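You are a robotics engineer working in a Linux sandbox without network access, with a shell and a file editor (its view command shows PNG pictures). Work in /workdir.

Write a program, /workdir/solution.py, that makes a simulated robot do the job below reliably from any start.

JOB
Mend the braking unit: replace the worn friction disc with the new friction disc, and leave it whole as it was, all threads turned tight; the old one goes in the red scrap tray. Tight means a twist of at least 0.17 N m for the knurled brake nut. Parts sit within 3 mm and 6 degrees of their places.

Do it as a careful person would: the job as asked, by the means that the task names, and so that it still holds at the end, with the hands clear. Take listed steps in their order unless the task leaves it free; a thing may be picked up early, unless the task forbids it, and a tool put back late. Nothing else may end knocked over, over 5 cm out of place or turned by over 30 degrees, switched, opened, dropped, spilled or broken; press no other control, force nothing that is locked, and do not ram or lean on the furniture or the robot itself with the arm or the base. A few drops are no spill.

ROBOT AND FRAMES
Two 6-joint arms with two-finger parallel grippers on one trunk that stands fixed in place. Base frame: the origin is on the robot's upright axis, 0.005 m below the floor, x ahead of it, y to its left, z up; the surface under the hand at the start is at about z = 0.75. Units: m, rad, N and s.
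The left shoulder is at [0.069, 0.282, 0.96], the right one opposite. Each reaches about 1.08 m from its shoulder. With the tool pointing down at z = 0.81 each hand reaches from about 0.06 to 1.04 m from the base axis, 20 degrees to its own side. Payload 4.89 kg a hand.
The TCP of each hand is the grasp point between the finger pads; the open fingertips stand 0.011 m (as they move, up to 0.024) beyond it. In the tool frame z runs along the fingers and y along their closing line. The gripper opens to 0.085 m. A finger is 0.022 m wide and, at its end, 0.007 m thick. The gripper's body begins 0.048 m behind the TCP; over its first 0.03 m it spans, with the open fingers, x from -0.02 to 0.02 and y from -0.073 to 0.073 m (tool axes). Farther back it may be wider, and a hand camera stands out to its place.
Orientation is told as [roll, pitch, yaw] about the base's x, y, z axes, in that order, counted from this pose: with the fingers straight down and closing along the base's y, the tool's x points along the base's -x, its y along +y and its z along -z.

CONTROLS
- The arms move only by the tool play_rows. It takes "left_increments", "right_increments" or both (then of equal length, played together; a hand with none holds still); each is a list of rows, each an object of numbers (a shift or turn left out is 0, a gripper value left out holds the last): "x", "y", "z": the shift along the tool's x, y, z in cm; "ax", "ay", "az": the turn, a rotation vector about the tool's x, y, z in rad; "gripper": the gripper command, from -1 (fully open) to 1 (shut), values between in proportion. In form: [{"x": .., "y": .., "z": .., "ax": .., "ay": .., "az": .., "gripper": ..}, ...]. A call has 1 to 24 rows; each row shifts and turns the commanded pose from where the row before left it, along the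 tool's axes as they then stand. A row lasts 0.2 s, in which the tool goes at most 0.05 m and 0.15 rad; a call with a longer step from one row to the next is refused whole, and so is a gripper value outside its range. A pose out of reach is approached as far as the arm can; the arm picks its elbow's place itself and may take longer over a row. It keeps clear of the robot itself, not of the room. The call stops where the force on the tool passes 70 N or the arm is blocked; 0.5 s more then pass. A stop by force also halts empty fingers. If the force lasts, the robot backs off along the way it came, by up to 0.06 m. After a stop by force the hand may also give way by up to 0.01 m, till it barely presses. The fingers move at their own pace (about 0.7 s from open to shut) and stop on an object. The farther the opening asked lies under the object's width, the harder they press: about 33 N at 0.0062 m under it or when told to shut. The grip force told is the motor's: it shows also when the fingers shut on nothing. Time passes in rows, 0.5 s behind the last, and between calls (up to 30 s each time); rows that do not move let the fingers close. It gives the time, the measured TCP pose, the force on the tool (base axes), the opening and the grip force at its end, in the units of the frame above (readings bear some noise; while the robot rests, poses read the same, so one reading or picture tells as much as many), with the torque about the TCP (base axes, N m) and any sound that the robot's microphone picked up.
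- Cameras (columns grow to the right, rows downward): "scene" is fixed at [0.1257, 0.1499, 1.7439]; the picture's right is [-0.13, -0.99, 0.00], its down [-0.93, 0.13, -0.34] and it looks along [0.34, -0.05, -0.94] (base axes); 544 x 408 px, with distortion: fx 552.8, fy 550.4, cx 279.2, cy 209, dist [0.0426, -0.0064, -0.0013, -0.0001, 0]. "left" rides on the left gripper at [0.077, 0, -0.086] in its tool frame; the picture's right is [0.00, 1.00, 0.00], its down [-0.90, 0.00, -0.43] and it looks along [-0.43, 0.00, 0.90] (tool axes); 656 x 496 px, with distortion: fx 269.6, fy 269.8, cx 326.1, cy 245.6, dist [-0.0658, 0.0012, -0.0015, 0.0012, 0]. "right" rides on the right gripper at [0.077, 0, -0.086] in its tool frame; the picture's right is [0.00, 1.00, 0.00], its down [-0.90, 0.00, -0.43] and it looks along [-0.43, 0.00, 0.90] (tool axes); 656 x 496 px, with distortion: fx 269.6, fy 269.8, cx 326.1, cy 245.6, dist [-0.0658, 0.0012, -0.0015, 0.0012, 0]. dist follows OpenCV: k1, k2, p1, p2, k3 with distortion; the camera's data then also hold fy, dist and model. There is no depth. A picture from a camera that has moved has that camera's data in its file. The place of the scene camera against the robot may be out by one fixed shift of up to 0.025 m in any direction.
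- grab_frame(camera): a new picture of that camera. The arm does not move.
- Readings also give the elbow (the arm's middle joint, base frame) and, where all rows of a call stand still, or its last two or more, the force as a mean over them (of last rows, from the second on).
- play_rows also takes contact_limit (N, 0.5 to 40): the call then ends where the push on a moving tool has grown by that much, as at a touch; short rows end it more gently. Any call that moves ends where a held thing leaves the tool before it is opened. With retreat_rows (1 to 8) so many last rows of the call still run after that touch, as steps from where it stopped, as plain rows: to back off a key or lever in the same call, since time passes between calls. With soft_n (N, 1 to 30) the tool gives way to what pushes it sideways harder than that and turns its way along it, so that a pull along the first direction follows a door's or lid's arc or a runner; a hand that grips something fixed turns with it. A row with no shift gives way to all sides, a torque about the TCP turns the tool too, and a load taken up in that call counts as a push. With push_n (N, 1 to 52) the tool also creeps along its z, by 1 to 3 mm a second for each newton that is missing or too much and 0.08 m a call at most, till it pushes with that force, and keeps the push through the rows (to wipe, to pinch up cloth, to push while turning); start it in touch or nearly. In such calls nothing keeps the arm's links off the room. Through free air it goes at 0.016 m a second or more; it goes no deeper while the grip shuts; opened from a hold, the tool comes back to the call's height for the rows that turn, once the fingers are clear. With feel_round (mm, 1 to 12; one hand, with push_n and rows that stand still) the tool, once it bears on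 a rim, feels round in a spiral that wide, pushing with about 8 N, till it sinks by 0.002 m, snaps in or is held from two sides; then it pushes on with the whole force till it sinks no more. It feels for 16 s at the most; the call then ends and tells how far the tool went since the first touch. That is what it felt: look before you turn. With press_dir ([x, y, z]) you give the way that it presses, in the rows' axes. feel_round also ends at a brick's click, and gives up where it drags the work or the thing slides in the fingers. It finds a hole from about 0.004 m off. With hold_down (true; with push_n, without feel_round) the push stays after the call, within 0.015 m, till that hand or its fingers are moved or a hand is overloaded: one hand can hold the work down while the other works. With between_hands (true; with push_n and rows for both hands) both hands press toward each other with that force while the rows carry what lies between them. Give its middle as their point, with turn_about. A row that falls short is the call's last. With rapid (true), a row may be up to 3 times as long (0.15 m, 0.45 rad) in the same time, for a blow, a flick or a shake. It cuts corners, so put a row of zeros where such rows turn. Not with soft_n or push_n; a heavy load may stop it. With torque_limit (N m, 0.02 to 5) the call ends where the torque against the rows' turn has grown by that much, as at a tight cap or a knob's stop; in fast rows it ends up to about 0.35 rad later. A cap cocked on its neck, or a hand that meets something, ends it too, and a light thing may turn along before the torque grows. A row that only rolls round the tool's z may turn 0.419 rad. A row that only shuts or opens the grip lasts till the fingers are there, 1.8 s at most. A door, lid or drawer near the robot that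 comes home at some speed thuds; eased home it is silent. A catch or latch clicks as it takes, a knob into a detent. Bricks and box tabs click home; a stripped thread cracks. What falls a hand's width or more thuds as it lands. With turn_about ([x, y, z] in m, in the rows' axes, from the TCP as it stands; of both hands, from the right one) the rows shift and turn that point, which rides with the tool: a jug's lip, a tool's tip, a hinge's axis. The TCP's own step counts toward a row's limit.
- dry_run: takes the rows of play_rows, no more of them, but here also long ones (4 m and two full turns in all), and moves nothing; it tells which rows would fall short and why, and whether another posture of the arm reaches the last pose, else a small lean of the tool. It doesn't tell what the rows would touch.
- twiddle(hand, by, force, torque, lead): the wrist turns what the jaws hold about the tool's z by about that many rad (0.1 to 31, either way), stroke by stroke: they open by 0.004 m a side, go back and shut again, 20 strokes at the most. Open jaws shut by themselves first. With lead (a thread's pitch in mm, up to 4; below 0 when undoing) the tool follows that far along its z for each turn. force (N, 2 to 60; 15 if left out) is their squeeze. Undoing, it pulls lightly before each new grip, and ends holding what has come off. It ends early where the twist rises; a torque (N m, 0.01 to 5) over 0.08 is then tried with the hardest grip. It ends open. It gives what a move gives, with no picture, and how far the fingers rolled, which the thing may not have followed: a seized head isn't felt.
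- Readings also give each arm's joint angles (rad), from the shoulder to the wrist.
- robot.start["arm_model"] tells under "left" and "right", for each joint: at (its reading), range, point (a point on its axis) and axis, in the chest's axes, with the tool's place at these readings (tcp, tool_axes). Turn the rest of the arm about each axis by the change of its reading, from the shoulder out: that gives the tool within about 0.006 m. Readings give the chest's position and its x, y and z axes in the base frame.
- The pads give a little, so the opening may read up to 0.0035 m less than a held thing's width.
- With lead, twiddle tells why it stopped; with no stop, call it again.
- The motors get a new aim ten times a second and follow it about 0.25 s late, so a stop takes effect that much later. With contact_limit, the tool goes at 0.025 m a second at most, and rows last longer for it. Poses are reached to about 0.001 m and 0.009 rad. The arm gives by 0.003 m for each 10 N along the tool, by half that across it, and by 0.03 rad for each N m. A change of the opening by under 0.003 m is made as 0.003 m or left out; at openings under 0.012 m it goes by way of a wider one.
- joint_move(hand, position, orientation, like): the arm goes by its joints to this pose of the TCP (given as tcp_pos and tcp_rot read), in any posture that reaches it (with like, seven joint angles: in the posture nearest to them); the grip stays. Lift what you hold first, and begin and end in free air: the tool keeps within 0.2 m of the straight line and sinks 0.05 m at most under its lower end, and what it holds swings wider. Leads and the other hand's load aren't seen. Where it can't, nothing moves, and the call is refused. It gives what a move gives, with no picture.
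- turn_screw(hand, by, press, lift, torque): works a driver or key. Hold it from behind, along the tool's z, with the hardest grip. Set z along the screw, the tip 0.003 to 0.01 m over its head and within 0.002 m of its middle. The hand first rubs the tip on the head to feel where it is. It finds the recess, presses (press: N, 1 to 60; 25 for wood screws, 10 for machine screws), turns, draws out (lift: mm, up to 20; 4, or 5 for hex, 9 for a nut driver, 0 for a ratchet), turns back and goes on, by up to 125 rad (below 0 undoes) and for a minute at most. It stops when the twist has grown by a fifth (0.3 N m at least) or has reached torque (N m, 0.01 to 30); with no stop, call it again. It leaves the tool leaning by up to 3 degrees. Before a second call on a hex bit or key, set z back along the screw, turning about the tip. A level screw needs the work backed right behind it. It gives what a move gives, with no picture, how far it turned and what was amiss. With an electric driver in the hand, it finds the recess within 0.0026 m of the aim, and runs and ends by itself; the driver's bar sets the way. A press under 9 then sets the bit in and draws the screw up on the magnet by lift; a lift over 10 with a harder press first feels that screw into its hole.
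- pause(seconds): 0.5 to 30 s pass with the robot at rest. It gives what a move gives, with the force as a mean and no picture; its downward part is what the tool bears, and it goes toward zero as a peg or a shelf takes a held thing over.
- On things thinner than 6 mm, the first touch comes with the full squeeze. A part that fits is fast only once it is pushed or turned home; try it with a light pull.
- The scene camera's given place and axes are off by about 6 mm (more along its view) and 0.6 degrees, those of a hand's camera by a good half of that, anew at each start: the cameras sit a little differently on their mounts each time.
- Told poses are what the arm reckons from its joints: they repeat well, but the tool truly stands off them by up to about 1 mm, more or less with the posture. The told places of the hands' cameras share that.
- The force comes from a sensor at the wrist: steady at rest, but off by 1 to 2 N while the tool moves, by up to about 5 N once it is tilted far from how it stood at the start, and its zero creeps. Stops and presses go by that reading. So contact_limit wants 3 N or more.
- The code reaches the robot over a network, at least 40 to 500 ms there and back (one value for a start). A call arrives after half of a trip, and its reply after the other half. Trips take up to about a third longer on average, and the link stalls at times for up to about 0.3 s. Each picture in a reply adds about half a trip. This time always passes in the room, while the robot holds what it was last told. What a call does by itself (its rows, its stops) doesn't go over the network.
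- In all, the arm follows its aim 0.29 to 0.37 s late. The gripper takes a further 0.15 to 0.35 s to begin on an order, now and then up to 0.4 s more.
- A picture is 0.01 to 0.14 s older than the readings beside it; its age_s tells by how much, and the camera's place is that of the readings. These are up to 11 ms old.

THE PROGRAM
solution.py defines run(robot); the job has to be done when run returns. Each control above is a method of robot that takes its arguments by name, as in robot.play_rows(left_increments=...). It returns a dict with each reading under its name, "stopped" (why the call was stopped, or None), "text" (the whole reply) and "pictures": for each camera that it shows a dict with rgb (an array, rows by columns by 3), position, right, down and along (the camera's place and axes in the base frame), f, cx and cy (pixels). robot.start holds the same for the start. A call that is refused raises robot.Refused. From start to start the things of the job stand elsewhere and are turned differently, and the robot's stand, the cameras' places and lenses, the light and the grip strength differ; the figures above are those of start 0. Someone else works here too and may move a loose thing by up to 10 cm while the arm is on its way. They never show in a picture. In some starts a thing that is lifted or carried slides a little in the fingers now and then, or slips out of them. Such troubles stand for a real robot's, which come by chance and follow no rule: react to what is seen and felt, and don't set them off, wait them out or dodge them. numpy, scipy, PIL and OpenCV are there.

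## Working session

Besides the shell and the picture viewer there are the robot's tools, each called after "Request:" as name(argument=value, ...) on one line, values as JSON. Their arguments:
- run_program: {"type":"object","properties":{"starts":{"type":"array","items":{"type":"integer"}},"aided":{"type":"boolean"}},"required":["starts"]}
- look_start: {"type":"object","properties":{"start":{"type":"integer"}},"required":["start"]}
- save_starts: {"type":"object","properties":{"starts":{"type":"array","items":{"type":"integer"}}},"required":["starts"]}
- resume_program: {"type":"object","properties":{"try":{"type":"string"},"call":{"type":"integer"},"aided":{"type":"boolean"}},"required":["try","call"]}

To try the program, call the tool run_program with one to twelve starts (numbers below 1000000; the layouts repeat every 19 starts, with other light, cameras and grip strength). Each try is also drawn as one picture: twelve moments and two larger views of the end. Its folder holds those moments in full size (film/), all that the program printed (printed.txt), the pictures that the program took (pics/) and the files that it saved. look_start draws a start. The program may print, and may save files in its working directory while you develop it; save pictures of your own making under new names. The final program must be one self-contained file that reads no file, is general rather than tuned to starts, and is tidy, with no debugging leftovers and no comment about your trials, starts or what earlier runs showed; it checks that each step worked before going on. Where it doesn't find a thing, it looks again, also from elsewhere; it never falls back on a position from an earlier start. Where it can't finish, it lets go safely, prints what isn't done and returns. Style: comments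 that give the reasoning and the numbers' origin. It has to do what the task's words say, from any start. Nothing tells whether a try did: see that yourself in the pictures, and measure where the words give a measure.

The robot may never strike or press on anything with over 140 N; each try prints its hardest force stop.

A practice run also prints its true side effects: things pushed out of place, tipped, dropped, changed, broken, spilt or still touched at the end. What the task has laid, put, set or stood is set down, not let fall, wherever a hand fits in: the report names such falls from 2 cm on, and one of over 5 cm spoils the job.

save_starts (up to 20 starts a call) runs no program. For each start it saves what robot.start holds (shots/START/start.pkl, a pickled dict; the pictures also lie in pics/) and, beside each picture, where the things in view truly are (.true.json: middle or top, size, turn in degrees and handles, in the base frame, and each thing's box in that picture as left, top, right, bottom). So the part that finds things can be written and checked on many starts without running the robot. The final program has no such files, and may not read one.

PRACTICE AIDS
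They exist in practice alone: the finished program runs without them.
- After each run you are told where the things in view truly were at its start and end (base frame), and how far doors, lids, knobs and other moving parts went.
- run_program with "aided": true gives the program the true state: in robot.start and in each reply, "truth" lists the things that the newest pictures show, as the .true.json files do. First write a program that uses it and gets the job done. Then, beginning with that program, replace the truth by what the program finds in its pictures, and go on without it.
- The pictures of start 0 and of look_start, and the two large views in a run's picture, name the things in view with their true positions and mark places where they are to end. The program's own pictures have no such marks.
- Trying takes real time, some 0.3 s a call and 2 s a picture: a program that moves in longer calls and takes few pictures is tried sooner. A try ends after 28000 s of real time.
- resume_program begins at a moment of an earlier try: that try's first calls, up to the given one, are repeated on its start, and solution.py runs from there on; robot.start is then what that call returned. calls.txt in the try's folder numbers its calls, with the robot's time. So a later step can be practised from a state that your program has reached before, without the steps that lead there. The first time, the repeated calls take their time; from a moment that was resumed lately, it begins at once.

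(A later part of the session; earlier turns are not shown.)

```bash
cd /workdir && cat dev/p2_vision.py dev/p3_arm.py
```

```text
# ---------------------------------------------------------------------------------------- vision

SEEN = 0.55     # the share of an outline that has to be found; chance gives about a quarter


class View:
    """A picture with its camera.  A hand's view also knows the hand's pose and what it holds."""

    def __init__(self, picture):
        self.image = cv2.GaussianBlur(np.asarray(picture["rgb"], np.float32), (0, 0), 0.7)
        self.camera = pose(picture["position"], Rotation.from_matrix(
            np.c_[picture["right"], picture["down"], picture["along"]]).as_rotvec())
        self.focal = np.array([picture["f"], picture.get("fy", picture["f"])])
        self.centre = np.array([picture["cx"], picture["cy"]])
        self.distortion = picture.get("dist", np.zeros(5))
        self.hand = self.gap = self.load = None

    def project(self, points, nudge=None):
        """Pixels of base-frame points; what is behind or far beside the camera falls outside."""
        camera = self.camera if nudge is None else self.camera @ nudge
        local = (points - camera[:3, 3]) @ camera[:3, :3]
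        x, y = (local[:, :2] / np.maximum(local[:, 2:], 1e-3)).T
        k1, k2, p1, p2, k3 = self.distortion
        r2 = x * x + y * y
        gain = 1 + r2 * (k1 + r2 * (k2 + r2 * k3))
        pixels = np.c_[x * gain + 2 * p1 * x * y + p2 * (r2 + 2 * x * x),
                       y * gain + 2 * p2 * x * y + p1 * (r2 + 2 * y * y)] * self.focal + self.centre
        pixels[(local[:, 2] < 0.01) | (r2 > 4)] = -1000
        return pixels

    def sample(self, pixels):
        return cv2.remap(self.image, pixels.astype(np.float32), None, cv2.INTER_LINEAR,
                         borderMode=cv2.BORDER_REPLICATE)

    def shows(self, points, past_load=True):
        """Which points lie in the picture, not behind the gripper nor behind what it holds."""
        pixels = self.project(points)
        size = np.array(self.image.shape[1::-1])
        shown = np.all((pixels > 3) & (pixels < size - 4), axis=1)
        if self.hand is None:
            return shown
        to_hand = np.linalg.inv(self.hand)
        local, eye = apply(to_hand, points), apply(to_hand, self.camera[:3, 3])
        # Follow each ray through the fingers' two sides; 30 mm over the TCP the palm begins.
        for side in (FINGER_HALF_WIDTH, -FINGER_HALF_WIDTH):
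            share = np.clip((side - local[:, 0]) / (eye[0] - local[:, 0] + 1e-9), 0, 1)
            x, y, z = (local + share[:, None] * (eye - local)).T
            outward, above_tip = np.abs(y) - self.gap / 2, z + fingertip(self.gap)
            finger = (above_tip > -0.001) & (outward > -0.0008) & (outward < thickness(above_tip) + 0.002)
            shown &= ~((np.abs(x) < FINGER_HALF_WIDTH + 1e-4) & (finger | (z > 0.03)))
        if past_load and self.load is not None:
            shape, frame = self.load
            to_load = np.linalg.inv(frame)
            shown &= ~shape.hides(apply(to_load, points), apply(to_load, self.camera[:3, 3]))
        return shown

    def plan(self, grid):
        """The colours at a grid of base-frame points, and which of them are in sight."""
        points = grid.reshape(-1, 3)
        colours = self.sample(self.project(points).reshape(*grid.shape[:2], 2))
        return colours, self.shows(points).reshape(grid.shape[:2])

    def edges(self, shape, frame, reach, held):
        """Look `reach` pixels to both sides of each visible outline sample for an edge.

        Gives the samples' numbers, the edges' pixels, the outline's normals in the picture, and
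        how far off each edge lies (infinite where there is none).
        """
        index, outward = shape.outline(relative(frame, self.camera)[:3, 3])
        shown = self.shows(apply(frame, shape.points[index]), past_load=not held)
        index, outward = index[shown], outward[shown]
        if len(index) == 0:
            return index, np.zeros((0, 2)), np.zeros((0, 2)), np.zeros(0)
        pixels, ahead, outside = (self.project(apply(frame, shape.points[index] + 1e-4 * way))
                                  for way in (0, shape.tangents[index], outward))
        along = (ahead - pixels) / (np.linalg.norm(ahead - pixels, axis=1, keepdims=True) + 1e-12)
        normal = along[:, ::-1] * (1, -1)
        normal *= np.sign(((outside - pixels) * normal).sum(1))[:, None]

        offsets = np.arange(-reach - 0.5, reach + 0.75, 0.5)
        line = pixels[:, None] + offsets[:, None] * normal[:, None]
        across = (self.sample(line - normal[:, None]) - self.sample(line + normal[:, None])) / 2
        lengthwise = (self.sample(line - along[:, None]) - self.sample(line + along[:, None])) / 2
        tints = shape.tints[index, None]
        size = np.linalg.norm(across, axis=2)
        strength = np.where(tints.any(axis=2), (across * tints).sum(2), size)

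        # An edge is a peak of the gradient that stands over the grain (3 grey levels a pixel) and
        # runs the outline's way.  The root keeps a strong neighbour from outbidding a near edge.
        before, middle, after = strength[:, :-2], strength[:, 1:-1], strength[:, 2:]
        aligned = (np.linalg.norm(lengthwise, axis=2) < 0.7 * size)[:, 1:-1]
        peaks = (middle >= before) & (middle > after) & (middle > 3) & aligned
        merit = peaks * np.sqrt(np.abs(middle)) * np.exp(-0.5 * (offsets[1:-1] / reach) ** 2)
        best = np.arange(len(index)), merit.argmax(1)
        bend = np.minimum(before[best] - 2 * middle[best] + after[best], -1e-6)
        offset = offsets[1:-1][best[1]] + np.clip(0.25 * (before[best] - after[best]) / bend, -0.5, 0.5)
        return index, pixels + offset[:, None] * normal, normal, np.where(peaks[best], offset, np.inf)


def match(shape, frame, views, held=False, reach=1.0, doubt=0):
    """The share of the visible outline that has an edge within `reach` pixels of its place.

    `doubt` adds so many misses to each view, which favours a pose that explains more edges.
    """
    offsets = np.concatenate([view.edges(shape, frame, reach, held)[3] for view in views])
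    count = max(len(offsets) + doubt * len(views), 0.3 * np.sum(shape.facing > 0))
    return float(np.sum(np.abs(offsets) < reach) / count)


def fit(shape, frame, views, freedom, axes=np.eye(3), held=False, camera_freedom=None,
        reaches=(7, 5, 3, 2, 1.5, 1.5)):
    """Move a shape till its outlines lie on the edges in the views.

    `freedom` is how far it may be expected to shift and turn along and about `axes`.  With
    `camera_freedom`, the camera's place on the hand is fitted too.  Gives the shape's pose and
    the camera's correction.
    """
    scale = np.r_[freedom, np.zeros(6) if camera_freedom is None else camera_freedom]
    free = np.flatnonzero(scale)
    pivot = apply(frame, (0, 0, shape.points[:, 2].max()))

    def unpack(values):
        full = np.zeros(12)
        full[free] = values * scale[free]
        moved = pose(pivot + axes @ full[:3], axes @ full[3:6]) @ pose(-pivot) @ frame
        return moved, pose(full[6:9], full[9:])

    def misses(values, found):
        moved, nudge = unpack(values)
        return np.concatenate([
            ((view.project(apply(moved, shape.points[index]), nudge) - pixels) * normal).sum(1)
            for view, (index, pixels, normal) in zip(views, found)])

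    values = np.zeros(len(free))
    for reach in reaches:
        moved, nudge = unpack(values)
        found = []
        for view in views:
            # Nudging the camera is the same as moving the shape the opposite way before it.
            seen = view.camera @ relative(view.camera @ nudge, moved)
            *columns, offset = view.edges(shape, seen, reach, held)
            found.append([column[np.isfinite(offset)] for column in columns])
        for _ in range(3):
            miss = misses(values, found)
            slopes = np.array([(misses(values + step, found) - miss) / 1e-3
                               for step in 1e-3 * np.eye(len(free))])
            weighted = slopes / (1 + (miss / (0.3 * reach)) ** 2)   # Cauchy: stray edges fade out
            values -= np.linalg.solve(weighted @ slopes.T + np.eye(len(free)), weighted @ miss + values)
    return unpack(values)


def level_grid(centre, z, half, step):
    ticks = np.arange(-half, half, step)
    x, y = np.meshgrid(centre[0] + ticks, centre[1] + ticks)
    return np.dstack([x, y, np.full_like(x, z)])


def patch_score(kind, colours, shown, step):
    """How well a patch of the kind's colour and size stands out at each place of a plan."""
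    size = int((1.3 * kind.radius + 0.01) / step)
    radii = np.hypot(*np.mgrid[-size:size + 1, -size:size + 1]) * step
    inside, around = radii < kind.radius, (radii > 1.15 * kind.radius + 0.004) & (radii < size * step)
    likely = (kind.colour(colours) * shown).astype(np.float32)
    return cv2.filter2D(likely, -1, inside / inside.sum() - around / around.sum())


def rim_score(kind, colours, shown, step, squashes):
    """How much of a rim of the kind's size runs round each place of a plan.

    Bare metal mirrors the room and has no colour of its own.  Edges are compared by twice their
    angle, so that light on dark counts like dark on light; a tilted rim is a squashed circle.
    """
    slopes = sum(cv2.Sobel(colours, -1, *way, scale=1 / 8) * unit for way, unit in (((1, 0), 1), ((0, 1), 1j)))
    edges = (slopes ** 2).sum(2)
    edges = edges * shown / (np.abs(edges) + 50)
    size = int(kind.radius / step) + 2
    y, x = np.mgrid[-size:size + 1, -size:size + 1] * step
    scores = []
    for squash in squashes:
        for turn in np.exp(1j * np.arange(0, np.pi, np.pi / 6 if squash < 1 else np.pi)):
            place = (x + 1j * y) / turn
            weight = np.exp(-((np.hypot(place.real, place.imag / squash) - kind.radius) / step) ** 2)
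            wanted = np.exp(2j * np.angle((place.real + 1j * place.imag / squash ** 2) * turn))
            scores.append(sum(cv2.filter2D(part(edges).astype(np.float32), -1, part(wanted) * weight / weight.sum())
                              for part in (np.real, np.imag)))
    return np.max(scores, axis=0)


def proposals(kind, views, zone, tumbled):
    """Likely places of a thing's middle in a zone: a centre, a half width and heights over that.

    Of several views two have to agree, which rules out the pictures on the standing leaflet.
    """
    (x, y, z), half, rises = zone
    step = 0.003
    rate = patch_score
    if kind.colour is grey:
        rate = partial(rim_score, squashes=(1, 0.88, 0.76, 0.62) if tumbled else (1,))
    grids = np.array([level_grid((x, y), z + kind.middle[2] + rise, half, step) for rise in rises])
    score = np.array([np.sort([rate(kind, *view.plan(grid), step) for view in views], axis=0)[-2:][0]
                      for grid in grids])
    for _ in range(10 if tumbled else 6):
        best = np.unravel_index(score.argmax(), score.shape)
        if score[best] < 0.15:
            return
        yield grids[best]
        score[np.linalg.norm((grids - grids[best]) * (1, 1, 0.4), axis=3) < 0.01 + 0.3 * kind.radius] = 0


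def attitudes(steepest):
    """Turns that point a thing's axis to all sides, half a radian apart, up to this tilt."""
    for tilt in np.arange(0, min(steepest, np.pi) + 0.01, np.pi / 6):
        for way in np.linspace(0, 2 * np.pi, 1 + int(4 * np.pi * np.sin(tilt)), endpoint=False):
            yield tilt * np.cos(way), tilt * np.sin(way), 0


def refine(kind, frame, views, loose):
    """The pose near a guess that fits the views best; a loose thing may also rise and tilt.

    The round outlines go first, as they look alike at any turn; of the turns that look alike in
    all outlines, the one nearest to the guess is taken.
    """
    freedom = [0.02, 0.02, 0.01 * loose, 0.2 * loose, 0.2 * loose, 0.2]
    if kind.rounds:
        frame = fit(kind.rounds, frame, views, freedom)[0]
    if kind.period:
        turns = [frame @ upright((0, 0, 0), turn)
                 for turn in np.arange(-kind.period / 2, kind.period / 2, 0.05)]
        reach = 2.0 if kind.rounds else 7.0
        frame = max(turns, key=lambda turned: match(kind.shape, turned, views, reach=reach))
        frame = fit(kind.shape, frame, views, freedom, reaches=(2 * reach, reach, 2, 1.5, 1.5))[0]
    if loose:
        # The tilt is the least sure figure: a thing that fits about as well at rest is at rest.
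        rest = min(kind.rests, key=lambda tilt: abs(tilt - tilt_of(frame)))
        middle = apply(frame, kind.middle)
        level = fit(kind.shape, pose(middle, tipping(frame, rest)) @ pose(-middle) @ frame, views,
                    [0.02, 0.02, 0.01, 0, 0, 0.2], reaches=(3, 2, 1.5))[0]
        if match(kind.shape, level, views) > match(kind.shape, frame, views) - 0.06:
            return level
    return frame


def is_seen(kind, frame, views):
    """Whether two of the views, or the only one, show such outlines with such a colour inside."""
    inside = apply(frame, ring(0.7 * kind.radius, kind.middle[2], count=24)[:, :3])
    votes = [match(kind.shape, frame, [view]) > SEEN
             and kind.colour(view.sample(view.project(inside)[None])).mean() > 0.4 for view in views]
    return sum(votes) >= min(2, len(views))


def detect(kind, views, zones, yaw=0.0, loose=True, tumbled=False):
    """The poses of the things of a kind in some zones, the best seen first.

    A thing that has tumbled may lean on something, by up to 65 degrees from a way it would rest.
    """
    def merit(frame, reach=1.0):
        return match(kind.shape, frame, views, reach=reach, doubt=30)

    steepest = max(kind.rests) + 1.13 if tumbled else 0.5
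    found = []
    for place in (place for zone in zones for place in proposals(kind, views, zone, tumbled)):
        guesses = [pose(place, turn) @ upright(-kind.middle, yaw) for turn in attitudes(steepest)]
        if kind.rounds:
            guesses = [fit(kind.rounds, guess, views, [0.02, 0.02, 0.005 * loose, 0, 0, 0], reaches=(9, 5))[0]
                       for guess in guesses]
        guesses = sorted(guesses, key=partial(merit, reach=2.0))[-4:]
        found += [frame for frame in (refine(kind, guess, views, loose) for guess in guesses)
                  if is_seen(kind, frame, views) and tilt_of(frame) < steepest
                  and abs(apply(frame, kind.middle)[2] - place[2]) < 0.015 + 0.7 * kind.radius]
    distinct = []
    for frame in sorted(found, key=merit, reverse=True):
        middle = apply(frame, kind.middle)
        if all(np.linalg.norm(apply(other, kind.middle) - middle) > 1.5 * kind.radius for other in distinct):
            distinct.append(frame)
    return distinct


# ---------------------------------------------------------------------------------------- the arm
# A hand's frame is its TCP with the orientation as the robot tells it: with the fingers down its
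# z points up, the jaws close along its y, and the camera sits on its -x side.

TO_TOOL = np.array([-1.0, 1.0, -1.0])
FINGER_HALF_WIDTH = 0.011
FULL_GAP = 0.085
WRIST_SWING = 2.8       # the last joint's stops are at 3.05 rad
MOST_LEAN = 0.86        # leaning farther toward the shoulder, the wrist's housing nears the table

Posture = namedtuple("Posture", "heading stretch wrist joints")


def fingertip(gap):
    """How far the tips stand beyond the TCP: 11 mm open, 24 mm shut, swinging on 57 mm links."""
    return 0.024 - 0.057 + np.sqrt(0.057 ** 2 - (gap / 2 - 0.0055) ** 2)


def thickness(above_tip):
    """A finger is 7 mm thick at its end; from 12 mm above that its linkage spreads outward."""
    return 0.007 + 0.8 * np.maximum(above_tip - 0.012, 0)


def hand_balls(gap):
    """Balls (x, y, z, radius) that stand for the fingers' edges, the knuckles, palm and camera."""
    finger = np.array([(x * FINGER_HALF_WIDTH, gap / 2 + y, above - fingertip(gap), 0)
                       for above in (0, 0.006, 0.012, 0.022, 0.035) for y in (0, thickness(above))
                       for x in np.linspace(-1, 1, 7)] + [(0, 0.052, 0.055, 0.024)])
    return np.vstack([finger, finger * (1, -1, 1, 1), (0, 0, 0.11, 0.045), (-0.08, 0, 0.095, 0.032)])


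class Mishap(Exception):
    """A step went wrong in a way that a fresh look and another go may put right."""


class Arm:
    """One arm: straight moves to poses, the jaws and the hand's camera."""

    def __init__(self, robot, side):
        self.robot, self.side = robot, side
        self.load = self.grip = None    # the part that the jaws carry, and its pose in the hand
        self.read(robot.start)
        self.aim = self.hand            # rows count from the commanded pose, so that is kept track of
        self.told_mount = relative(self.hand, View(robot.start["pictures"][side]).camera)
        self.correction = np.eye(4)

        model = robot.start["arm_model"][side]
        point, across = np.array(model["point"]), np.array(model["axis"][1])
        self.base = point[0] + robot.start["chest position"]
        self.side_offset = (point[0] - point[6]) @ across
        self.wrist_link = abs((point[6] - point[5]) @ np.array(model["axis"][5]))
        self.hand_length = (point[5] - model["tcp"]) @ self.hand[:3, 2]
        links = np.cross(point[[3, 4]] - point[[1, 3]], across)
        self.span = np.linalg.norm(links, axis=1).sum() - 0.005     # keeps the elbow a little bent

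    def read(self, reply):
        def reading(name):
            return reply[f"{self.side}_{name}"]
        self.hand = pose(reading("tcp_pos"), Rotation.from_euler("xyz", reading("tcp_rot")).as_rotvec())
        self.gap, self.wrist = reading("finger_gap"), reading("joint angles")[-1]
        self.push, self.twist, self.text = reading("ft_force")[2], reading("torque")[2], reply["text"]
        if self.load:
            self.load.frame = self.hand @ self.grip

    def posture(self, hand):
        """For a pose of the hand: the arm's heading, its stretch, the last joint's angle, and the
        places of the two joints before that."""
        wrist = apply(hand, (0, 0, self.hand_length)) - self.base
        heading = np.arctan2(wrist[1], wrist[0]) + np.arcsin(
            np.clip(self.side_offset / np.hypot(*wrist[:2]), -1, 1))
        across = np.array([-np.sin(heading), np.cos(heading), 0])
        outward = np.cross(across, hand[:3, 2])
        outward /= np.linalg.norm(outward) + 1e-12
        fifth = wrist - self.wrist_link * outward
        fourth = fifth + self.side_offset * across
        return Posture(heading, np.linalg.norm(fourth), np.arctan2(-outward @ hand[:3, 1], outward @ hand[:3, 0]),
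                       self.base + [fourth, fifth])

    def reaches(self, hand):
        """Whether the arm can take a pose.  It leans far only toward its shoulder, where the table
        is known to be free; at a stretch of 0.17 m its elbow is folded up."""
        heading, stretch, wrist, _ = self.posture(hand)
        ahead, aside, up = relative(upright((0, 0, 0), heading), hand)[:3, 2]
        return (0.17 < stretch < self.span and abs(wrist) < 3.0
                and up > np.cos(MOST_LEAN) and max(ahead, abs(aside)) < 0.38)

    def facing(self, position, wrist=0.0):
        """The hand at a position, fingers down, with the last joint at this angle."""
        return upright(position, self.posture(upright(position)).heading + wrist)

    def within_reach(self, hand):
        """The pose itself, or the nearest one on the arm's heading that it reaches."""
        for _ in range(6):
            heading, stretch, *_ = self.posture(hand)
            lack = np.clip(stretch, 0.175, self.span) - stretch
            hand = pose((lack * np.cos(heading), lack * np.sin(heading), 0)) @ hand
        return hand

    def row_to(self, target):
        """The row that takes the aim to a pose, rounded as the robot does so as not to drift."""
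        step = relative(self.aim, target)
        shift, turn = np.round(step[:3, 3], 4), np.round(turn_of(step), 3)
        self.aim = self.aim @ pose(shift, turn)
        values = np.r_[shift * TO_TOOL * 100, turn * TO_TOOL]
        return dict(zip(("x", "y", "z", "ax", "ay", "az"), values.tolist()))

    def play(self, rows, **options):
        """Play rows; True if they ended early at the touch or the twist that was asked for."""
        for first in range(0, len(rows), 24):
            reply = self.robot.play_rows(**{f"{self.side}_increments": rows[first:first + 24]}, **options)
            self.read(reply)
            if reply["stopped"]:
                self.aim = self.hand
            if self.load and self.gap < 0.006:      # half the thinnest place that a part could be held by
                part, self.load = self.load, None
                raise Mishap(f"{part.name} has slipped out of the fingers")
            if reply["stopped"]:
                if "asked" not in reply["stopped"]:
                    raise Mishap(reply["stopped"])
                return True
        return False

    def move(self, target, step=0.04, settle=False):
        """Go straight to a pose, easing in and out, turning the way the last joint allows."""
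        start = self.aim
        before, after = self.posture(start), self.posture(target)
        swing = after.wrist - self.wrist + wrap(after.heading - before.heading)
        swing += wrap(yaw_of(target) - yaw_of(start) - swing)
        tilt, new_tilt = (-tipping(frame, 0) for frame in (start, target))
        shift = target[:3, 3] - start[:3, 3]
        need = max(np.linalg.norm(shift) / step, np.linalg.norm([swing, *(new_tilt - tilt)]) / 0.12)
        paces = np.ones(1) if need < 0.3 else np.r_[0.35, np.ones(int(need + 0.3)), 0.35]
        rows = [self.row_to(pose(start[:3, 3] + s * shift, tilt + s * (new_tilt - tilt))
                            @ upright((0, 0, 0), yaw_of(start) + s * swing))
                for s in np.cumsum(paces) / paces.sum()]
        self.play(rows + [{"x": 0.0}] * (2 if settle else 0))
        # At rest in free air the hand is where it is told to be, give or take the joints' friction.
        error = relative(self.aim, self.hand)
        if settle and (np.linalg.norm(error[:3, 3]) > 0.0007 or np.linalg.norm(turn_of(error)) > 0.006):
            self.aim = self.hand

    def feel(self, shift, force, fine=0.003):
        """Shift the hand till it meets a force; True if it did.  The last stretch goes slowly."""
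        start, length = self.aim, np.linalg.norm(shift)
        way, coarse = shift / length, max(length - fine, 0)
        marks = np.r_[np.linspace(0, coarse, int(np.ceil(coarse / 0.008)) + 1)[1:],
                      np.linspace(coarse, length, int(np.ceil((length - coarse) / 0.0015)) + 1)[1:]]
        touched = self.play([self.row_to(pose(way * s) @ start) for s in marks], contact_limit=force)
        if touched:
            self.aim = pose(way * ((self.hand[:3, 3] - start[:3, 3]) @ way)) @ start
        return touched

    def roll_rows(self, angle, rise=0.0, step=0.4):
        """Rows that turn the hand about its own axis; counter-clockwise from above is positive."""
        start, count = self.aim, max(1, int(np.ceil(abs(angle) / step - 0.03)))
        return [self.row_to(start @ upright((0, 0, rise * s), angle * s))
                for s in np.arange(1, count + 1) / count]

    @staticmethod
    def jaw_rows(gap):
        return [{"gripper": float(np.clip(1 - 2 * gap / FULL_GAP, -1, 1))}]

    def jaws(self, gap):
        self.load = None
        if abs(self.gap - gap) > 0.003:
            self.play(self.jaw_rows(gap))

    def look(self):
        view = View(self.robot.grab_frame(camera=self.side)["pictures"][self.side])
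        view.hand, view.gap = view.camera @ np.linalg.inv(self.told_mount), self.gap
        view.camera = view.camera @ self.correction
        if self.load:
            view.load = self.load.kind.shape, view.hand @ self.grip
        return view
```

```bash
cd /workdir && cat dev/p4_find.py
```

```text
# ---------------------------------------------------------------------------------------- finding

SURVEY_HEIGHT = 0.32    # the fingertips clear the leaflet, which stands 0.265 m high
LOOKING_GAP = 0.07      # the camera sees a whole part between the fingers


class Part:
    """A loose thing, its seat in the unit's frame, and where it was last seen or put."""

    def __init__(self, name, kind, seat=None):
        self.name, self.kind, self.seat = name, kind, seat
        self.frame, self.handled = None, False


class Finder:
    """Keeps track of the unit and the parts, and takes the hand about without meeting them."""

    def __init__(self, robot):
        self.robot, self.arm = robot, Arm(robot, "left")
        self.table = 0.75           # as told, till the cover has been touched
        self.unit = None
        self.cover = Part("the cover", COVER, (0, 0, COVER_SEAT))
        self.plate = Part("the pressure plate", PLATE, (0, 0, PLATE_SEAT))
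        self.worn = Part("the worn disc", WORN_DISC, (0, 0, DISC_SEAT))
        self.new = Part("the new disc", NEW_DISC, (0, 0, DISC_SEAT))
        self.nuts = [Part(f"nut {number}", NUT, (*stud, NUT_SEAT)) for number, stud in enumerate(STUDS, 1)]
        self.tray = Part("the scrap tray", TRAY)
        self.parts = [self.cover, self.plate, self.worn, self.new, self.tray, *self.nuts]
        self.fitted = {self.cover, self.plate, self.worn, *self.nuts}
        self.close_views = []       # of the part that was located last
        self.overviews = []         # of the table round the unit

    def seat(self, part):
        return self.unit @ pose(part.seat)

    def others(self, part):
        return [other for other in self.parts if other is not part and other.frame is not None]

    def travel_height(self, hand=np.eye(4)):
        """The TCP's height at which a hand so turned, and its load, pass 15 mm over all parts."""
        arm, balls = self.arm, hand_balls(0)
        tops = [part.kind.extent(part.frame)[1] for part in self.others(arm.load)]
        lowest = np.min(apply(hand, balls[:, :3])[:, 2] - balls[:, 3])
        if arm.load:
            lowest = min(lowest, arm.load.kind.extent(hand @ arm.grip)[0])
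        return max([self.table + NUT_SEAT + NUT.height, *tops]) + 0.015 + hand[2, 3] - lowest

    def at_height(self, hand, height):
        return self.arm.within_reach(raised(hand, height - hand[2, 3]))

    def travel(self, target):
        """Go up, across and down to a pose, and come to rest there."""
        arm = self.arm
        step = 0.03 if arm.load else 0.045
        if flat_distance(arm.aim, target) > 0.02 or np.linalg.norm(turn_of(relative(arm.aim, target))) > 0.4:
            ends = arm.aim, target
            height = max(max(end[2, 3], self.travel_height(end)) for end in ends)
            for end in ends:
                if end[2, 3] < height - 0.002:
                    arm.move(self.at_height(end, height), step)
        arm.move(target, step, settle=True)

    def look_from(self, position, wrist=0.0):
        self.travel(self.arm.within_reach(self.arm.facing(position, wrist)))
        return self.arm.look()

    def clearance(self, hand, gap, part):
        """How far hand and wrist stay from the table, the unit and all parts but this one."""
        balls = hand_balls(gap)
        centres = np.vstack([apply(hand, balls[:, :3]), self.arm.posture(hand).joints])
        gaps = [centres[:, 2] - self.table, distances(centres, UNIT_SOLIDS, self.unit),
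                *[distances(centres, other.kind.shape.solids, other.frame) for other in self.others(part)]]
        return float(np.min(gaps - np.r_[balls[:, 3], 0.065, 0.065]))

    # ---- the unit

    def find_cover(self):
        """Find the closed unit roughly: in the first pictures, else from other places."""
        def views():
            if self.cover.frame is None:
                yield from map(View, self.robot.start["pictures"].values())
            else:
                yield self.look_from((*self.cover.frame[:2, 3], self.table + SURVEY_HEIGHT))
            for post in ((0.6, 0.1), (0.45, 0.5), (0.8, 0.35), (0.4, 0.05), (0.75, -0.1)):
                yield self.look_from((*post, self.table + SURVEY_HEIGHT))
                yield View(self.robot.grab_frame(camera="scene")["pictures"]["scene"])

        for view in views():
            for frame in self.covers_in(view, (0.6, 0.1), 0.6):
                return frame
        raise Mishap("the braking unit is not to be seen")

    def covers_in(self, view, centre, half):
        """The covers that stand level; those printed on the sloping leaflet do not."""
        zone = (*centre, self.table + COVER_SEAT), half, (0,)
        return [upright(frame[:3, 3], yaw_of(frame)) for frame in detect(COVER, [view], [zone])
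                if tilt_of(frame) < 0.15]

    def calibrate(self):
        """Find the unit, the table's height and the true place of the hand's camera.

        The camera's told place is some 3 mm out.  Seen from all round the cover must stay put,
        which fixes all of that but the height; a touch on the cover's knob gives the height.
        """
        arm, cover, top = self.arm, self.cover, Shape(COVER_TOP, COVER.shape.solids)
        arm.jaws(FULL_GAP)
        cover.frame = self.find_cover()
        view = self.look_from((*cover.frame[:2, 3], self.table + SURVEY_HEIGHT))
        for cover.frame in self.covers_in(view, cover.frame[:2, 3], 0.3):
            break
        else:
            raise Mishap("the unit is not where it seemed to be")
        knob = apply(cover.frame, COVER.height * UP)
        left = arm.facing(knob)[:3, 1]
        views = [self.look_from(knob + height * UP + aside * left, wrist) for height, aside, wrist in
                 ((0.12, 0.06, -1.9), (0.045, 0, -1.9), (0.045, 0, 0), (0.045, 0, 1.9), (0.12, -0.06, 1.9))]
        frame, nudge = fit(top, cover.frame, views, [0.02, 0.02, 0.02, 0, 0, 0.2],
                           camera_freedom=[0.004] * 3 + [0.006] * 3, reaches=(16, 16, 12, 8, 5, 3, 2, 1.5, 1.5))
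        for view in views:
            view.camera = view.camera @ nudge
        if min(match(top, frame, [view]) for view in views) < 0.7:
            raise Mishap("the pictures of the cover do not agree")
        arm.correction, cover.frame = arm.correction @ nudge, frame

        self.touch_knob()
        error = self.height_over_knob()
        arm.move(raised(arm.aim, 0.016))
        arm.correction = relative(arm.told_mount, raised(arm.told_mount @ arm.correction, error))
        cover.frame = raised(frame, error)
        self.unit = raised(cover.frame, -COVER_SEAT)
        self.table = self.unit[2, 3]

    def height_over_knob(self):
        return self.arm.hand[2, 3] - fingertip(0) - self.cover.frame[2, 3] - COVER.height

    def touch_knob(self):
        """Set the shut fingertips on the cover's knob."""
        view = self.look_from(apply(self.cover.frame, (COVER.height + 0.04) * UP))
        if match(COVER.shape, self.cover.frame, [view], reach=3.0) < SEEN:
            raise Mishap("the unit has been moved")
        self.arm.jaws(0)
        if not self.arm.feel(-0.028 * UP, 4, fine=0.024) or abs(self.height_over_knob()) > 0.011:
            raise Mishap("the cover's knob was not felt where it was seen")

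    def unit_kind(self):
        return unit_kind(self.worn in self.fitted or self.new in self.fitted, self.plate in self.fitted,
                         [number for number, nut in enumerate(self.nuts) if nut in self.fitted])

    def sight_unit(self, view):
        """Bring the unit's pose up to date from a picture; it is not bolted to the table."""
        kind, height = (COVER, COVER_SEAT) if self.cover in self.fitted else (self.unit_kind(), 0)
        guess = raised(self.unit, height)
        frame = fit(kind.shape, guess, [view], [0.003, 0.003, 0, 0, 0, 0.02], reaches=(5, 3, 2, 1.5))[0]
        if match(kind.shape, frame, [view]) < SEEN:
            found = detect(kind, [view], [(guess[:3, 3], 0.25, (0,))], yaw_of(guess), loose=False)
            if not found:
                return False
            frame = found[0]
        self.unit = raised(frame, -height)
        for part in self.fitted:
            part.frame = self.seat(part)
        return True

    def locate_unit(self):
        """Look at the unit from straight over it, and give that view."""
        self.arm.jaws(LOOKING_GAP)
        for rise, wrist in ((0, 0), (0, 0), (0.1, 0), (0, 0.8), (0.15, -0.8), (0, -0.8), (0, 0)):
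            before = self.unit
            view = self.look_from((*before[:2, 3], self.travel_height() + rise), wrist)
            if self.sight_unit(view) and rise == 0 and flat_distance(before, self.unit) < 0.015:
                return view
        # A loose part that was last known over the unit may lie on it and hide it.
        if any(flat_distance(part.frame, self.unit) < 0.1 for part in self.others(None) if part not in self.fitted):
            return view
        raise Mishap("the unit is not to be seen")

    def is_seated(self, part, view):
        """Whether a picture shows a part in its seat, by a good margin on 3 mm and 6 degrees."""
        seat, shape = self.seat(part), part.kind.shape
        frame = fit(shape, seat, [view], [0.003, 0.003, 0, 0, 0, 0.1], reaches=(5, 3, 2, 1.5))[0]
        error = relative(seat, frame)
        return (match(shape, frame, [view]) > SEEN and np.linalg.norm(error[:3, 3]) < 0.0022
                and abs(yaw_of(error)) < np.radians(4.5))

    def nut_rise(self, nut, view):
        """How high over its seat a nut is seen on its stud, or None if it is not there."""
        frames = [raised(self.seat(nut), rise) for rise in np.arange(-0.001, 0.009, 0.0005)]
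        frame = max(frames, key=lambda frame: match(NUT.shape, frame, [view], reach=1.5))
        frame = fit(NUT.shape, frame, [view], [0, 0, 0.002, 0, 0, 0], reaches=(2, 1.5))[0]
        seen = match(NUT.shape, frame, [view], reach=2.0) > SEEN
        return frame[2, 3] - self.seat(nut)[2, 3] if seen else None

    # ---- loose parts

    def search(self, part, views, around, half):
        """The poses at which views show a part about a place, save where its twins stand.

        A part that has been handled may have fallen, to the table or on the unit, and tumbled.
        """
        zones = [((*around[:2, 3], self.table), half, (0,))]
        if part.handled:
            zones += [(self.unit[:3, 3], 0.11, np.arange(0.008, 0.11, 0.012))]
        twins = [other.frame for other in self.others(part) if other.kind is part.kind]
        yaw = 0.0 if part.frame is None else yaw_of(part.frame)
        return [frame for frame in detect(part.kind, views, zones, yaw, tumbled=part.handled)
                if part.kind.extent(frame)[0] > self.table - 0.006
                and all(np.linalg.norm(apply(frame - twin, part.kind.middle)) > 0.015 for twin in twins)]

    def survey(self, part):
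        """Guesses at where a part is, from pairs of high pictures all round the unit.

        The search for the tray begins on the right hand's side, any other on the left hand's.
        """
        height = self.table + SURVEY_HEIGHT
        over_unit, side = self.arm.facing((*self.unit[:2, 3], height)), -1 if part is self.tray else 1
        posts = [] if part.frame is None else [(*part.frame[:2, 3], height)]
        posts += [apply(over_unit, (ahead, side * aside, 0)) for ahead, aside in
                  ((0.03, 0.28), (0.03, -0.28), (-0.15, 0), (0.22, 0.2), (0.22, -0.2), (-0.1, 0.5), (-0.1, -0.5))]
        for post, wrist in product(posts, (0, 1.3)):
            centre = self.arm.within_reach(self.arm.facing(post))
            views = [self.look_from(apply(centre, (0, aside, 0)), wrist) for aside in (-0.06, 0.06)]
            yield from self.search(part, views, centre, 0.45)

    def inspect(self, part, guess):
        """Look for a part at and round a guess, from two sides; True if it was found.

        Turning the wrist swings the camera by 0.11 m, which gives heights to a millimetre.
        """
        for _ in range(3):
            over = *apply(guess, part.kind.middle)[:2], self.travel_height()
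            side = np.copysign(0.8, self.arm.wrist)
            views = self.close_views = [self.look_from(over, wrist) for wrist in (side, -side)]
            frame = refine(part.kind, guess, views, loose=True)
            if (not is_seen(part.kind, frame, views) or tilt_of(relative(guess, frame)) > 0.15
                    or np.linalg.norm(apply(frame - guess, part.kind.middle)) > 0.008):
                frame = next(iter(self.search(part, views, guess, 0.2)), None)
            if frame is None:
                return False
            part.frame = frame
            if flat_distance(frame, guess) < 0.04 and over[2] < self.travel_height() + 0.02:
                return True
            guess = frame
        return False

    def locate(self, part):
        """Find a loose part: where it was last, else round there, else all about the unit."""
        self.arm.jaws(LOOKING_GAP)
        guesses = chain([] if part.frame is None else [part.frame], self.survey(part))
        if not any(self.inspect(part, guess) for guess in guesses):
            raise Mishap(f"{part.name} is not to be seen")

    # ---- room on the table

    def look_over_table(self, asides=(0,)):
        over_unit = self.arm.facing((*self.unit[:2, 3], self.table + SURVEY_HEIGHT))
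        self.overviews = [self.look_from(apply(over_unit, (-0.06, aside, 0))) for aside in asides]

    def free_spots(self, part):
        """Places on bare table near the unit, in easy reach, with room for part and hand."""
        step = 0.004
        grid = level_grid(self.unit[:3, 3], self.table, 0.5, step)

        def away_from(place):
            return np.linalg.norm(grid[..., :2] - place[:2], axis=2)

        from_unit = away_from(self.unit[:3, 3])
        known = from_unit < 0.105
        for view in self.overviews:
            # Bare table is smooth, and has the hue of what mostly surrounds the unit.
            colours, shown = view.plan(grid)
            table = np.median(colours[shown & (from_unit > 0.1) & (from_unit < 0.17)], axis=0)
            hue = np.linalg.norm(shares(colours) - shares(table), axis=2)
            light = colours.sum(2) / table.sum()
            rough = cv2.morphologyEx(light, cv2.MORPH_GRADIENT, np.ones((3, 3), np.uint8))
            known |= shown & (hue < 0.04) & (light > 0.5) & (rough < 0.14)

        allowed = (from_unit > 0.165) & (np.abs(away_from(self.arm.base) - 0.6) < 0.26)
        for other in self.others(part):
            if other not in self.fitted:
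                # The camera stands out 0.11 m from the hand, low enough to meet the cover.
                apart = max(0.14 * (self.cover in (part, other)), other.kind.radius + part.kind.radius + 0.04)
                allowed &= away_from(other.frame[:3, 3]) > apart
                known |= away_from(other.frame[:3, 3]) < other.kind.radius + 0.02
        room = cv2.distanceTransform(np.pad(known, 1).astype(np.uint8), cv2.DIST_L2, 5)[1:-1, 1:-1] * step
        allowed &= room > max(part.kind.radius + 0.025, 0.05)
        # Unknown things and the table's edge are best kept beyond the camera's sweep as well.
        cost = np.where(allowed, from_unit + 3 * np.maximum(0.11 - room, 0), np.inf)
        while np.isfinite(cost.min()):
            spot = grid[np.unravel_index(cost.argmin(), cost.shape)]
            cost[away_from(spot) < 0.03] = np.inf
            yield spot
```

```bash
cd /workdir && cat dev/p5_handle.py
```

```text
# --------------------------------------------------------------------------------------- handling

OPENING = 0.014     # the open jaws pass a part by 7 mm a side

# Where a pad may bear on a part: from the pad's middle line, and from the fingertip.  The pad's
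# corners serve a leaning hand, whose lowest edge has to stay off the part's shoulder.
PAD_PLACES = [(0, 0.01), (0, 0.007), (0, 0.0035),
              *[(side * x, z) for x, z in ((0.0055, 0.0055), (0.004, 0.0025), (0.007, 0.003), (0.0085, 0.002))
                for side in (-1, 1)]]

# Angles between fingers and a part's axis: first those at which the part can be stood up from the
# grasp, then those at which it can be laid down.
LEANS = [rest + side * lean for rest in (STANDS, LIES) for lean in np.arange(0, MOST_LEAN, np.pi / 48)
         for side in ((-1, 1) if rest and lean else (1,))]


class Handler(Finder):
    """Takes parts up, sets them down and lowers them into their seats."""

    def __init__(self, robot):
        super().__init__(robot)
        self.blocked = []           # the last grasps that met something unseen

    def grasps(self, part, grip, lean):
        """The hand's poses in a part's frame for a grip and a lean, each with its pad's depth."""
        width, height, slope = grip
        level = np.arctan2(part.frame[2, 1], part.frame[2, 0] + 1e-3)   # the jaws close level at this turn
        fingers = hand_balls(width + 0.005)
        for (x, z), side in product(PAD_PLACES, (-1, 1) if lean else (1,)):
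            grasp = (pose(height * UP, (slope, 0, 0)) @ pose(turn=(0, side * lean, 0))
                     @ pose((-x, 0, fingertip(width) - z)))
            gaps = distances(apply(grasp, fingers[:, :3]), part.kind.shape.solids, np.eye(4)) - fingers[:, 3]
            if gaps.min() > 0.0018:
                for turn in level + np.arange(24) * np.pi / 12:
                    yield upright((0, 0, 0), turn) @ grasp, z - abs(x) / 2

    def was_blocked(self, hand):
        return any(flat_distance(hand, other) < 0.02 and abs(hand[:3, 1] @ other[:3, 1]) > 0.85
                   for other in self.blocked)

    def plan_grasp(self, part, lift, goal=None):
        """The least leaning grasp with which the arm can lift a part, and set it on a goal.

        Gives the hand's pose in the part's frame, and the part's width there.
        """
        arm = self.arm
        ends = [part.frame] if goal is None or tilt_of(part.frame) > 0.3 else [part.frame, goal]
        for grip, lean in product(part.kind.grips, LEANS):
            choices = []
            for grasp, depth in self.grasps(part, grip, lean):
                hands = [end @ grasp for end in ends]
                if all(tilt_of(hand) < MOST_LEAN and arm.reaches(hand) and arm.reaches(raised(hand, max(lift, 0.03)))
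                       for hand in hands) and not self.was_blocked(hands[0]):
                    room = min(self.clearance(hand, grip[0] + OPENING, part) for hand in hands)
                    effort = max(abs(arm.posture(hand).wrist) + 3 * tilt_of(hand) for hand in hands)
                    if room > 0.0015:
                        choices.append((min(room, 0.01) + 1.5 * depth - 0.002 * effort, grasp))
            if choices:
                return max(choices, key=lambda choice: choice[0])[1], grip[0]
        self.blocked = []
        raise Mishap(f"the fingers cannot get at {part.name}")

    def clear_of(self, part, hand):
        """A hand's pose raised till the fingertips, 26 mm under the TCP at most, are over a part."""
        return self.at_height(hand, part.kind.extent(part.frame)[1] + 0.036)

    def pick(self, part, lift, goal=None):
        """Take a part from where it was just seen, and lift it."""
        arm, shape = self.arm, part.kind.shape
        grasp, width = self.plan_grasp(part, lift, goal)
        arm.jaws(width + OPENING)
        self.travel(self.clear_of(part, part.frame @ grasp))
        if part not in self.fitted:
            view = arm.look()
            frame = fit(shape, part.frame, [*self.close_views, view], [0.002, 0.002, 0.001, 0, 0, 0],
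                        reaches=(5, 3, 2, 1.5))[0]
            if match(shape, frame, [view], reach=2.5) < 0.45:
                raise Mishap(f"{part.name} has been moved")
            part.frame = frame
        hand = part.frame @ grasp
        if arm.feel(hand[:3, 3] - arm.aim[:3, 3], 8) and arm.hand[2, 3] > hand[2, 3] + 0.003:
            self.blocked = [*self.blocked[-1:], hand]
            raise Mishap(f"the fingers met something beside {part.name}")

        arm.jaws(0)
        part.handled = True
        if abs(arm.gap - width) > 0.003:
            arm.jaws(width + OPENING)
            raise Mishap(f"the jaws missed {part.name}")
        # The jaws centre the part along their line; in the other ways it stays where it was.
        arm.load, arm.grip = part, pose(relative(arm.hand, hand)[:3, 3] * (1, 0, 1)) @ np.linalg.inv(grasp)
        self.fitted.discard(part)
        # The cover is a push fit; the unit's weight of some 40 N holds against that pull.
        if arm.feel(lift * UP, 36 if part is self.cover else 20):
            arm.jaws(width + OPENING)
            raise Mishap(f"{part.name} catches on something")

    def check_grip(self, view):
        """Measure how the load sits in the jaws; True if it has slid since it was last seen."""
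        kind = self.arm.load.kind
        expected, axes = view.hand @ self.arm.grip, view.hand[:3, :3]
        spin = 0.03 if kind.period else 0
        frame = fit(kind.shape, expected, [view], [0.002, 0.001, 0, 0, 0, spin], axes, held=True,
                    reaches=(4, 3, 2, 1.5))[0]
        slid = (match(kind.shape, frame, [view], held=True, reach=1.5) < SEEN
                or np.linalg.norm(frame[:3, 3] - expected[:3, 3]) > 0.0015)
        if slid:
            frame = fit(kind.shape, expected, [view], [0.005, 0.0005, 0.005, 0.01, 0.2, spin], axes, held=True,
                        reaches=(14, 10, 7, 5, 3, 2, 1.5))[0]
        if match(kind.shape, frame, [view], held=True, reach=1.5) > SEEN:
            self.arm.grip = relative(view.hand, frame)
        return slid

    def hand_for(self, frame):
        """The hand's pose that gives its load this pose."""
        return frame @ np.linalg.inv(self.arm.grip)

    def let_go(self):
        arm, part = self.arm, self.arm.load
        arm.jaws(arm.gap + OPENING)
        arm.move(self.clear_of(part, arm.aim), 0.02, settle=True)

    def placing(self, spots):
        """The hand's pose that sets its load down on the first of some spots that will do.

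        The load is stood up if the grasp allows it.  Else it is laid with its top toward the
        shoulder, where a leaning hand can take it anew, turn it by half a turn and stand it up.
        """
        arm, part = self.arm, self.arm.load

        def fits(hand):
            return (arm.reaches(hand) and arm.reaches(raised(hand, 0.03))
                    and self.clearance(hand, arm.gap + OPENING, part) > -0.001)

        for rest, spot in product((STANDS, LIES, tilt_of(arm.grip)), spots):
            lean = pose(turn=tipping(arm.grip, rest))
            held = lean @ arm.grip
            under = np.r_[apply(held, part.kind.middle)[:2], part.kind.extent(held)[0]]
            hands = [hand for hand in (arm.facing(spot, yaw) @ pose(-under) @ lean
                                       for yaw in np.arange(24) * np.pi / 12) if fits(hand)]
            if hands and rest != LIES:
                return min(hands, key=lambda hand: abs(arm.posture(hand).wrist))
            # A little off the arm's heading, as the last joint stops short of half a turn.
            next_grasp = arm.facing(spot + 0.04 * UP, 0.3) @ pose(turn=(0, -0.8, 0)) @ upright((0, 0, 0), np.pi)
            if hands and fits(next_grasp):
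                return max(hands, key=lambda hand: (hand @ arm.grip)[:3, 2] @ next_grasp[:3, 2])
        raise Mishap(f"there is no room to set {part.name} down")

    def set_down(self, spots):
        """Lower the load on to one of some spots till it bears there, and let go."""
        arm = self.arm
        hand = self.placing(spots)
        self.travel(raised(hand, 0.03))
        if self.check_grip(arm.look()):
            hand = self.placing(spots)
            self.travel(raised(hand, 0.03))
        for force in (4, 6):        # a first stop in mid-air may be the force reading's noise
            touched = arm.feel((hand[2, 3] - 0.012 - arm.aim[2, 3]) * UP, force, fine=0.02)
            if arm.hand[2, 3] < hand[2, 3] + 0.003:
                break
        if not touched or arm.hand[2, 3] > hand[2, 3] + 0.012:
            self.overviews = []
            raise Mishap(f"the place for {arm.load.name} is not clear")
        self.let_go()

    def park(self):
        """Set the load down on a free spot; if none is known, look over the table for one."""
        spots = list(self.free_spots(self.arm.load))
        if len(spots) < 3:
            self.look_over_table((-0.15, 0.15))
            spots += self.free_spots(self.arm.load)
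        self.set_down(spots)

    def fetch(self, part, lift, goal=None):
        """Take up a loose part squarely by its top, standing it up or bringing it nearer first."""
        arm = self.arm
        for _ in range(5):
            self.locate(part)
            if tilt_of(part.frame) > 0.5:
                self.look_over_table()
            self.pick(part, lift, goal)
            width, height, _ = part.kind.grips[0]
            # The wrist spins a nut, which therefore has to lie on the hand's axis.
            lean, offset = (0.02, 0.0015) if part.kind is NUT else (0.25, 0.01)
            if (tilt_of(arm.grip) < lean and abs(apply(arm.grip, height * UP)[0]) < offset
                    and abs(arm.gap - width) < 0.003):
                return
            self.park()
        raise Mishap(f"{part.name} cannot be gripped squarely")

    def lower_on(self, part, rest, clear, turn):
        """Lower the load over its seat, till its foot stands `rest` over that.

        `clear` is the height from which it is aimed, just over what it has to slip on to, and
        `turn` its turn against the seat.
        """
        arm = self.arm

        def target(height, nudge=0.0):
            return self.hand_for(raised(self.seat(part), height) @ upright((0, 0, 0), turn + nudge))

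        # The pointed studs and shaft guide a part from 2 mm off, but hardly turn it.
        for nudge in (0, 0, 0.05, -0.05, 0.1, -0.1) if part is self.new else (0, 0, 0):
            self.travel(target(clear))
            view = arm.look()
            if self.check_grip(view) and (part.kind is NUT or not arm.reaches(target(clear))):
                raise Mishap(f"{part.name} has slid in the fingers")
            self.sight_unit(view)
            self.travel(target(clear, nudge))
            for force in (5, 9):
                arm.feel((target(rest)[2, 3] - 0.004 - arm.aim[2, 3]) * UP, force, fine=0.03)
                excess = arm.hand[2, 3] - target(rest)[2, 3]
                if abs(excess) < 0.002:
                    return
                if excess < 0:
                    break
            arm.move(raised(arm.aim, clear - rest - excess), 0.01)
        raise Mishap(f"{part.name} does not go on")
```

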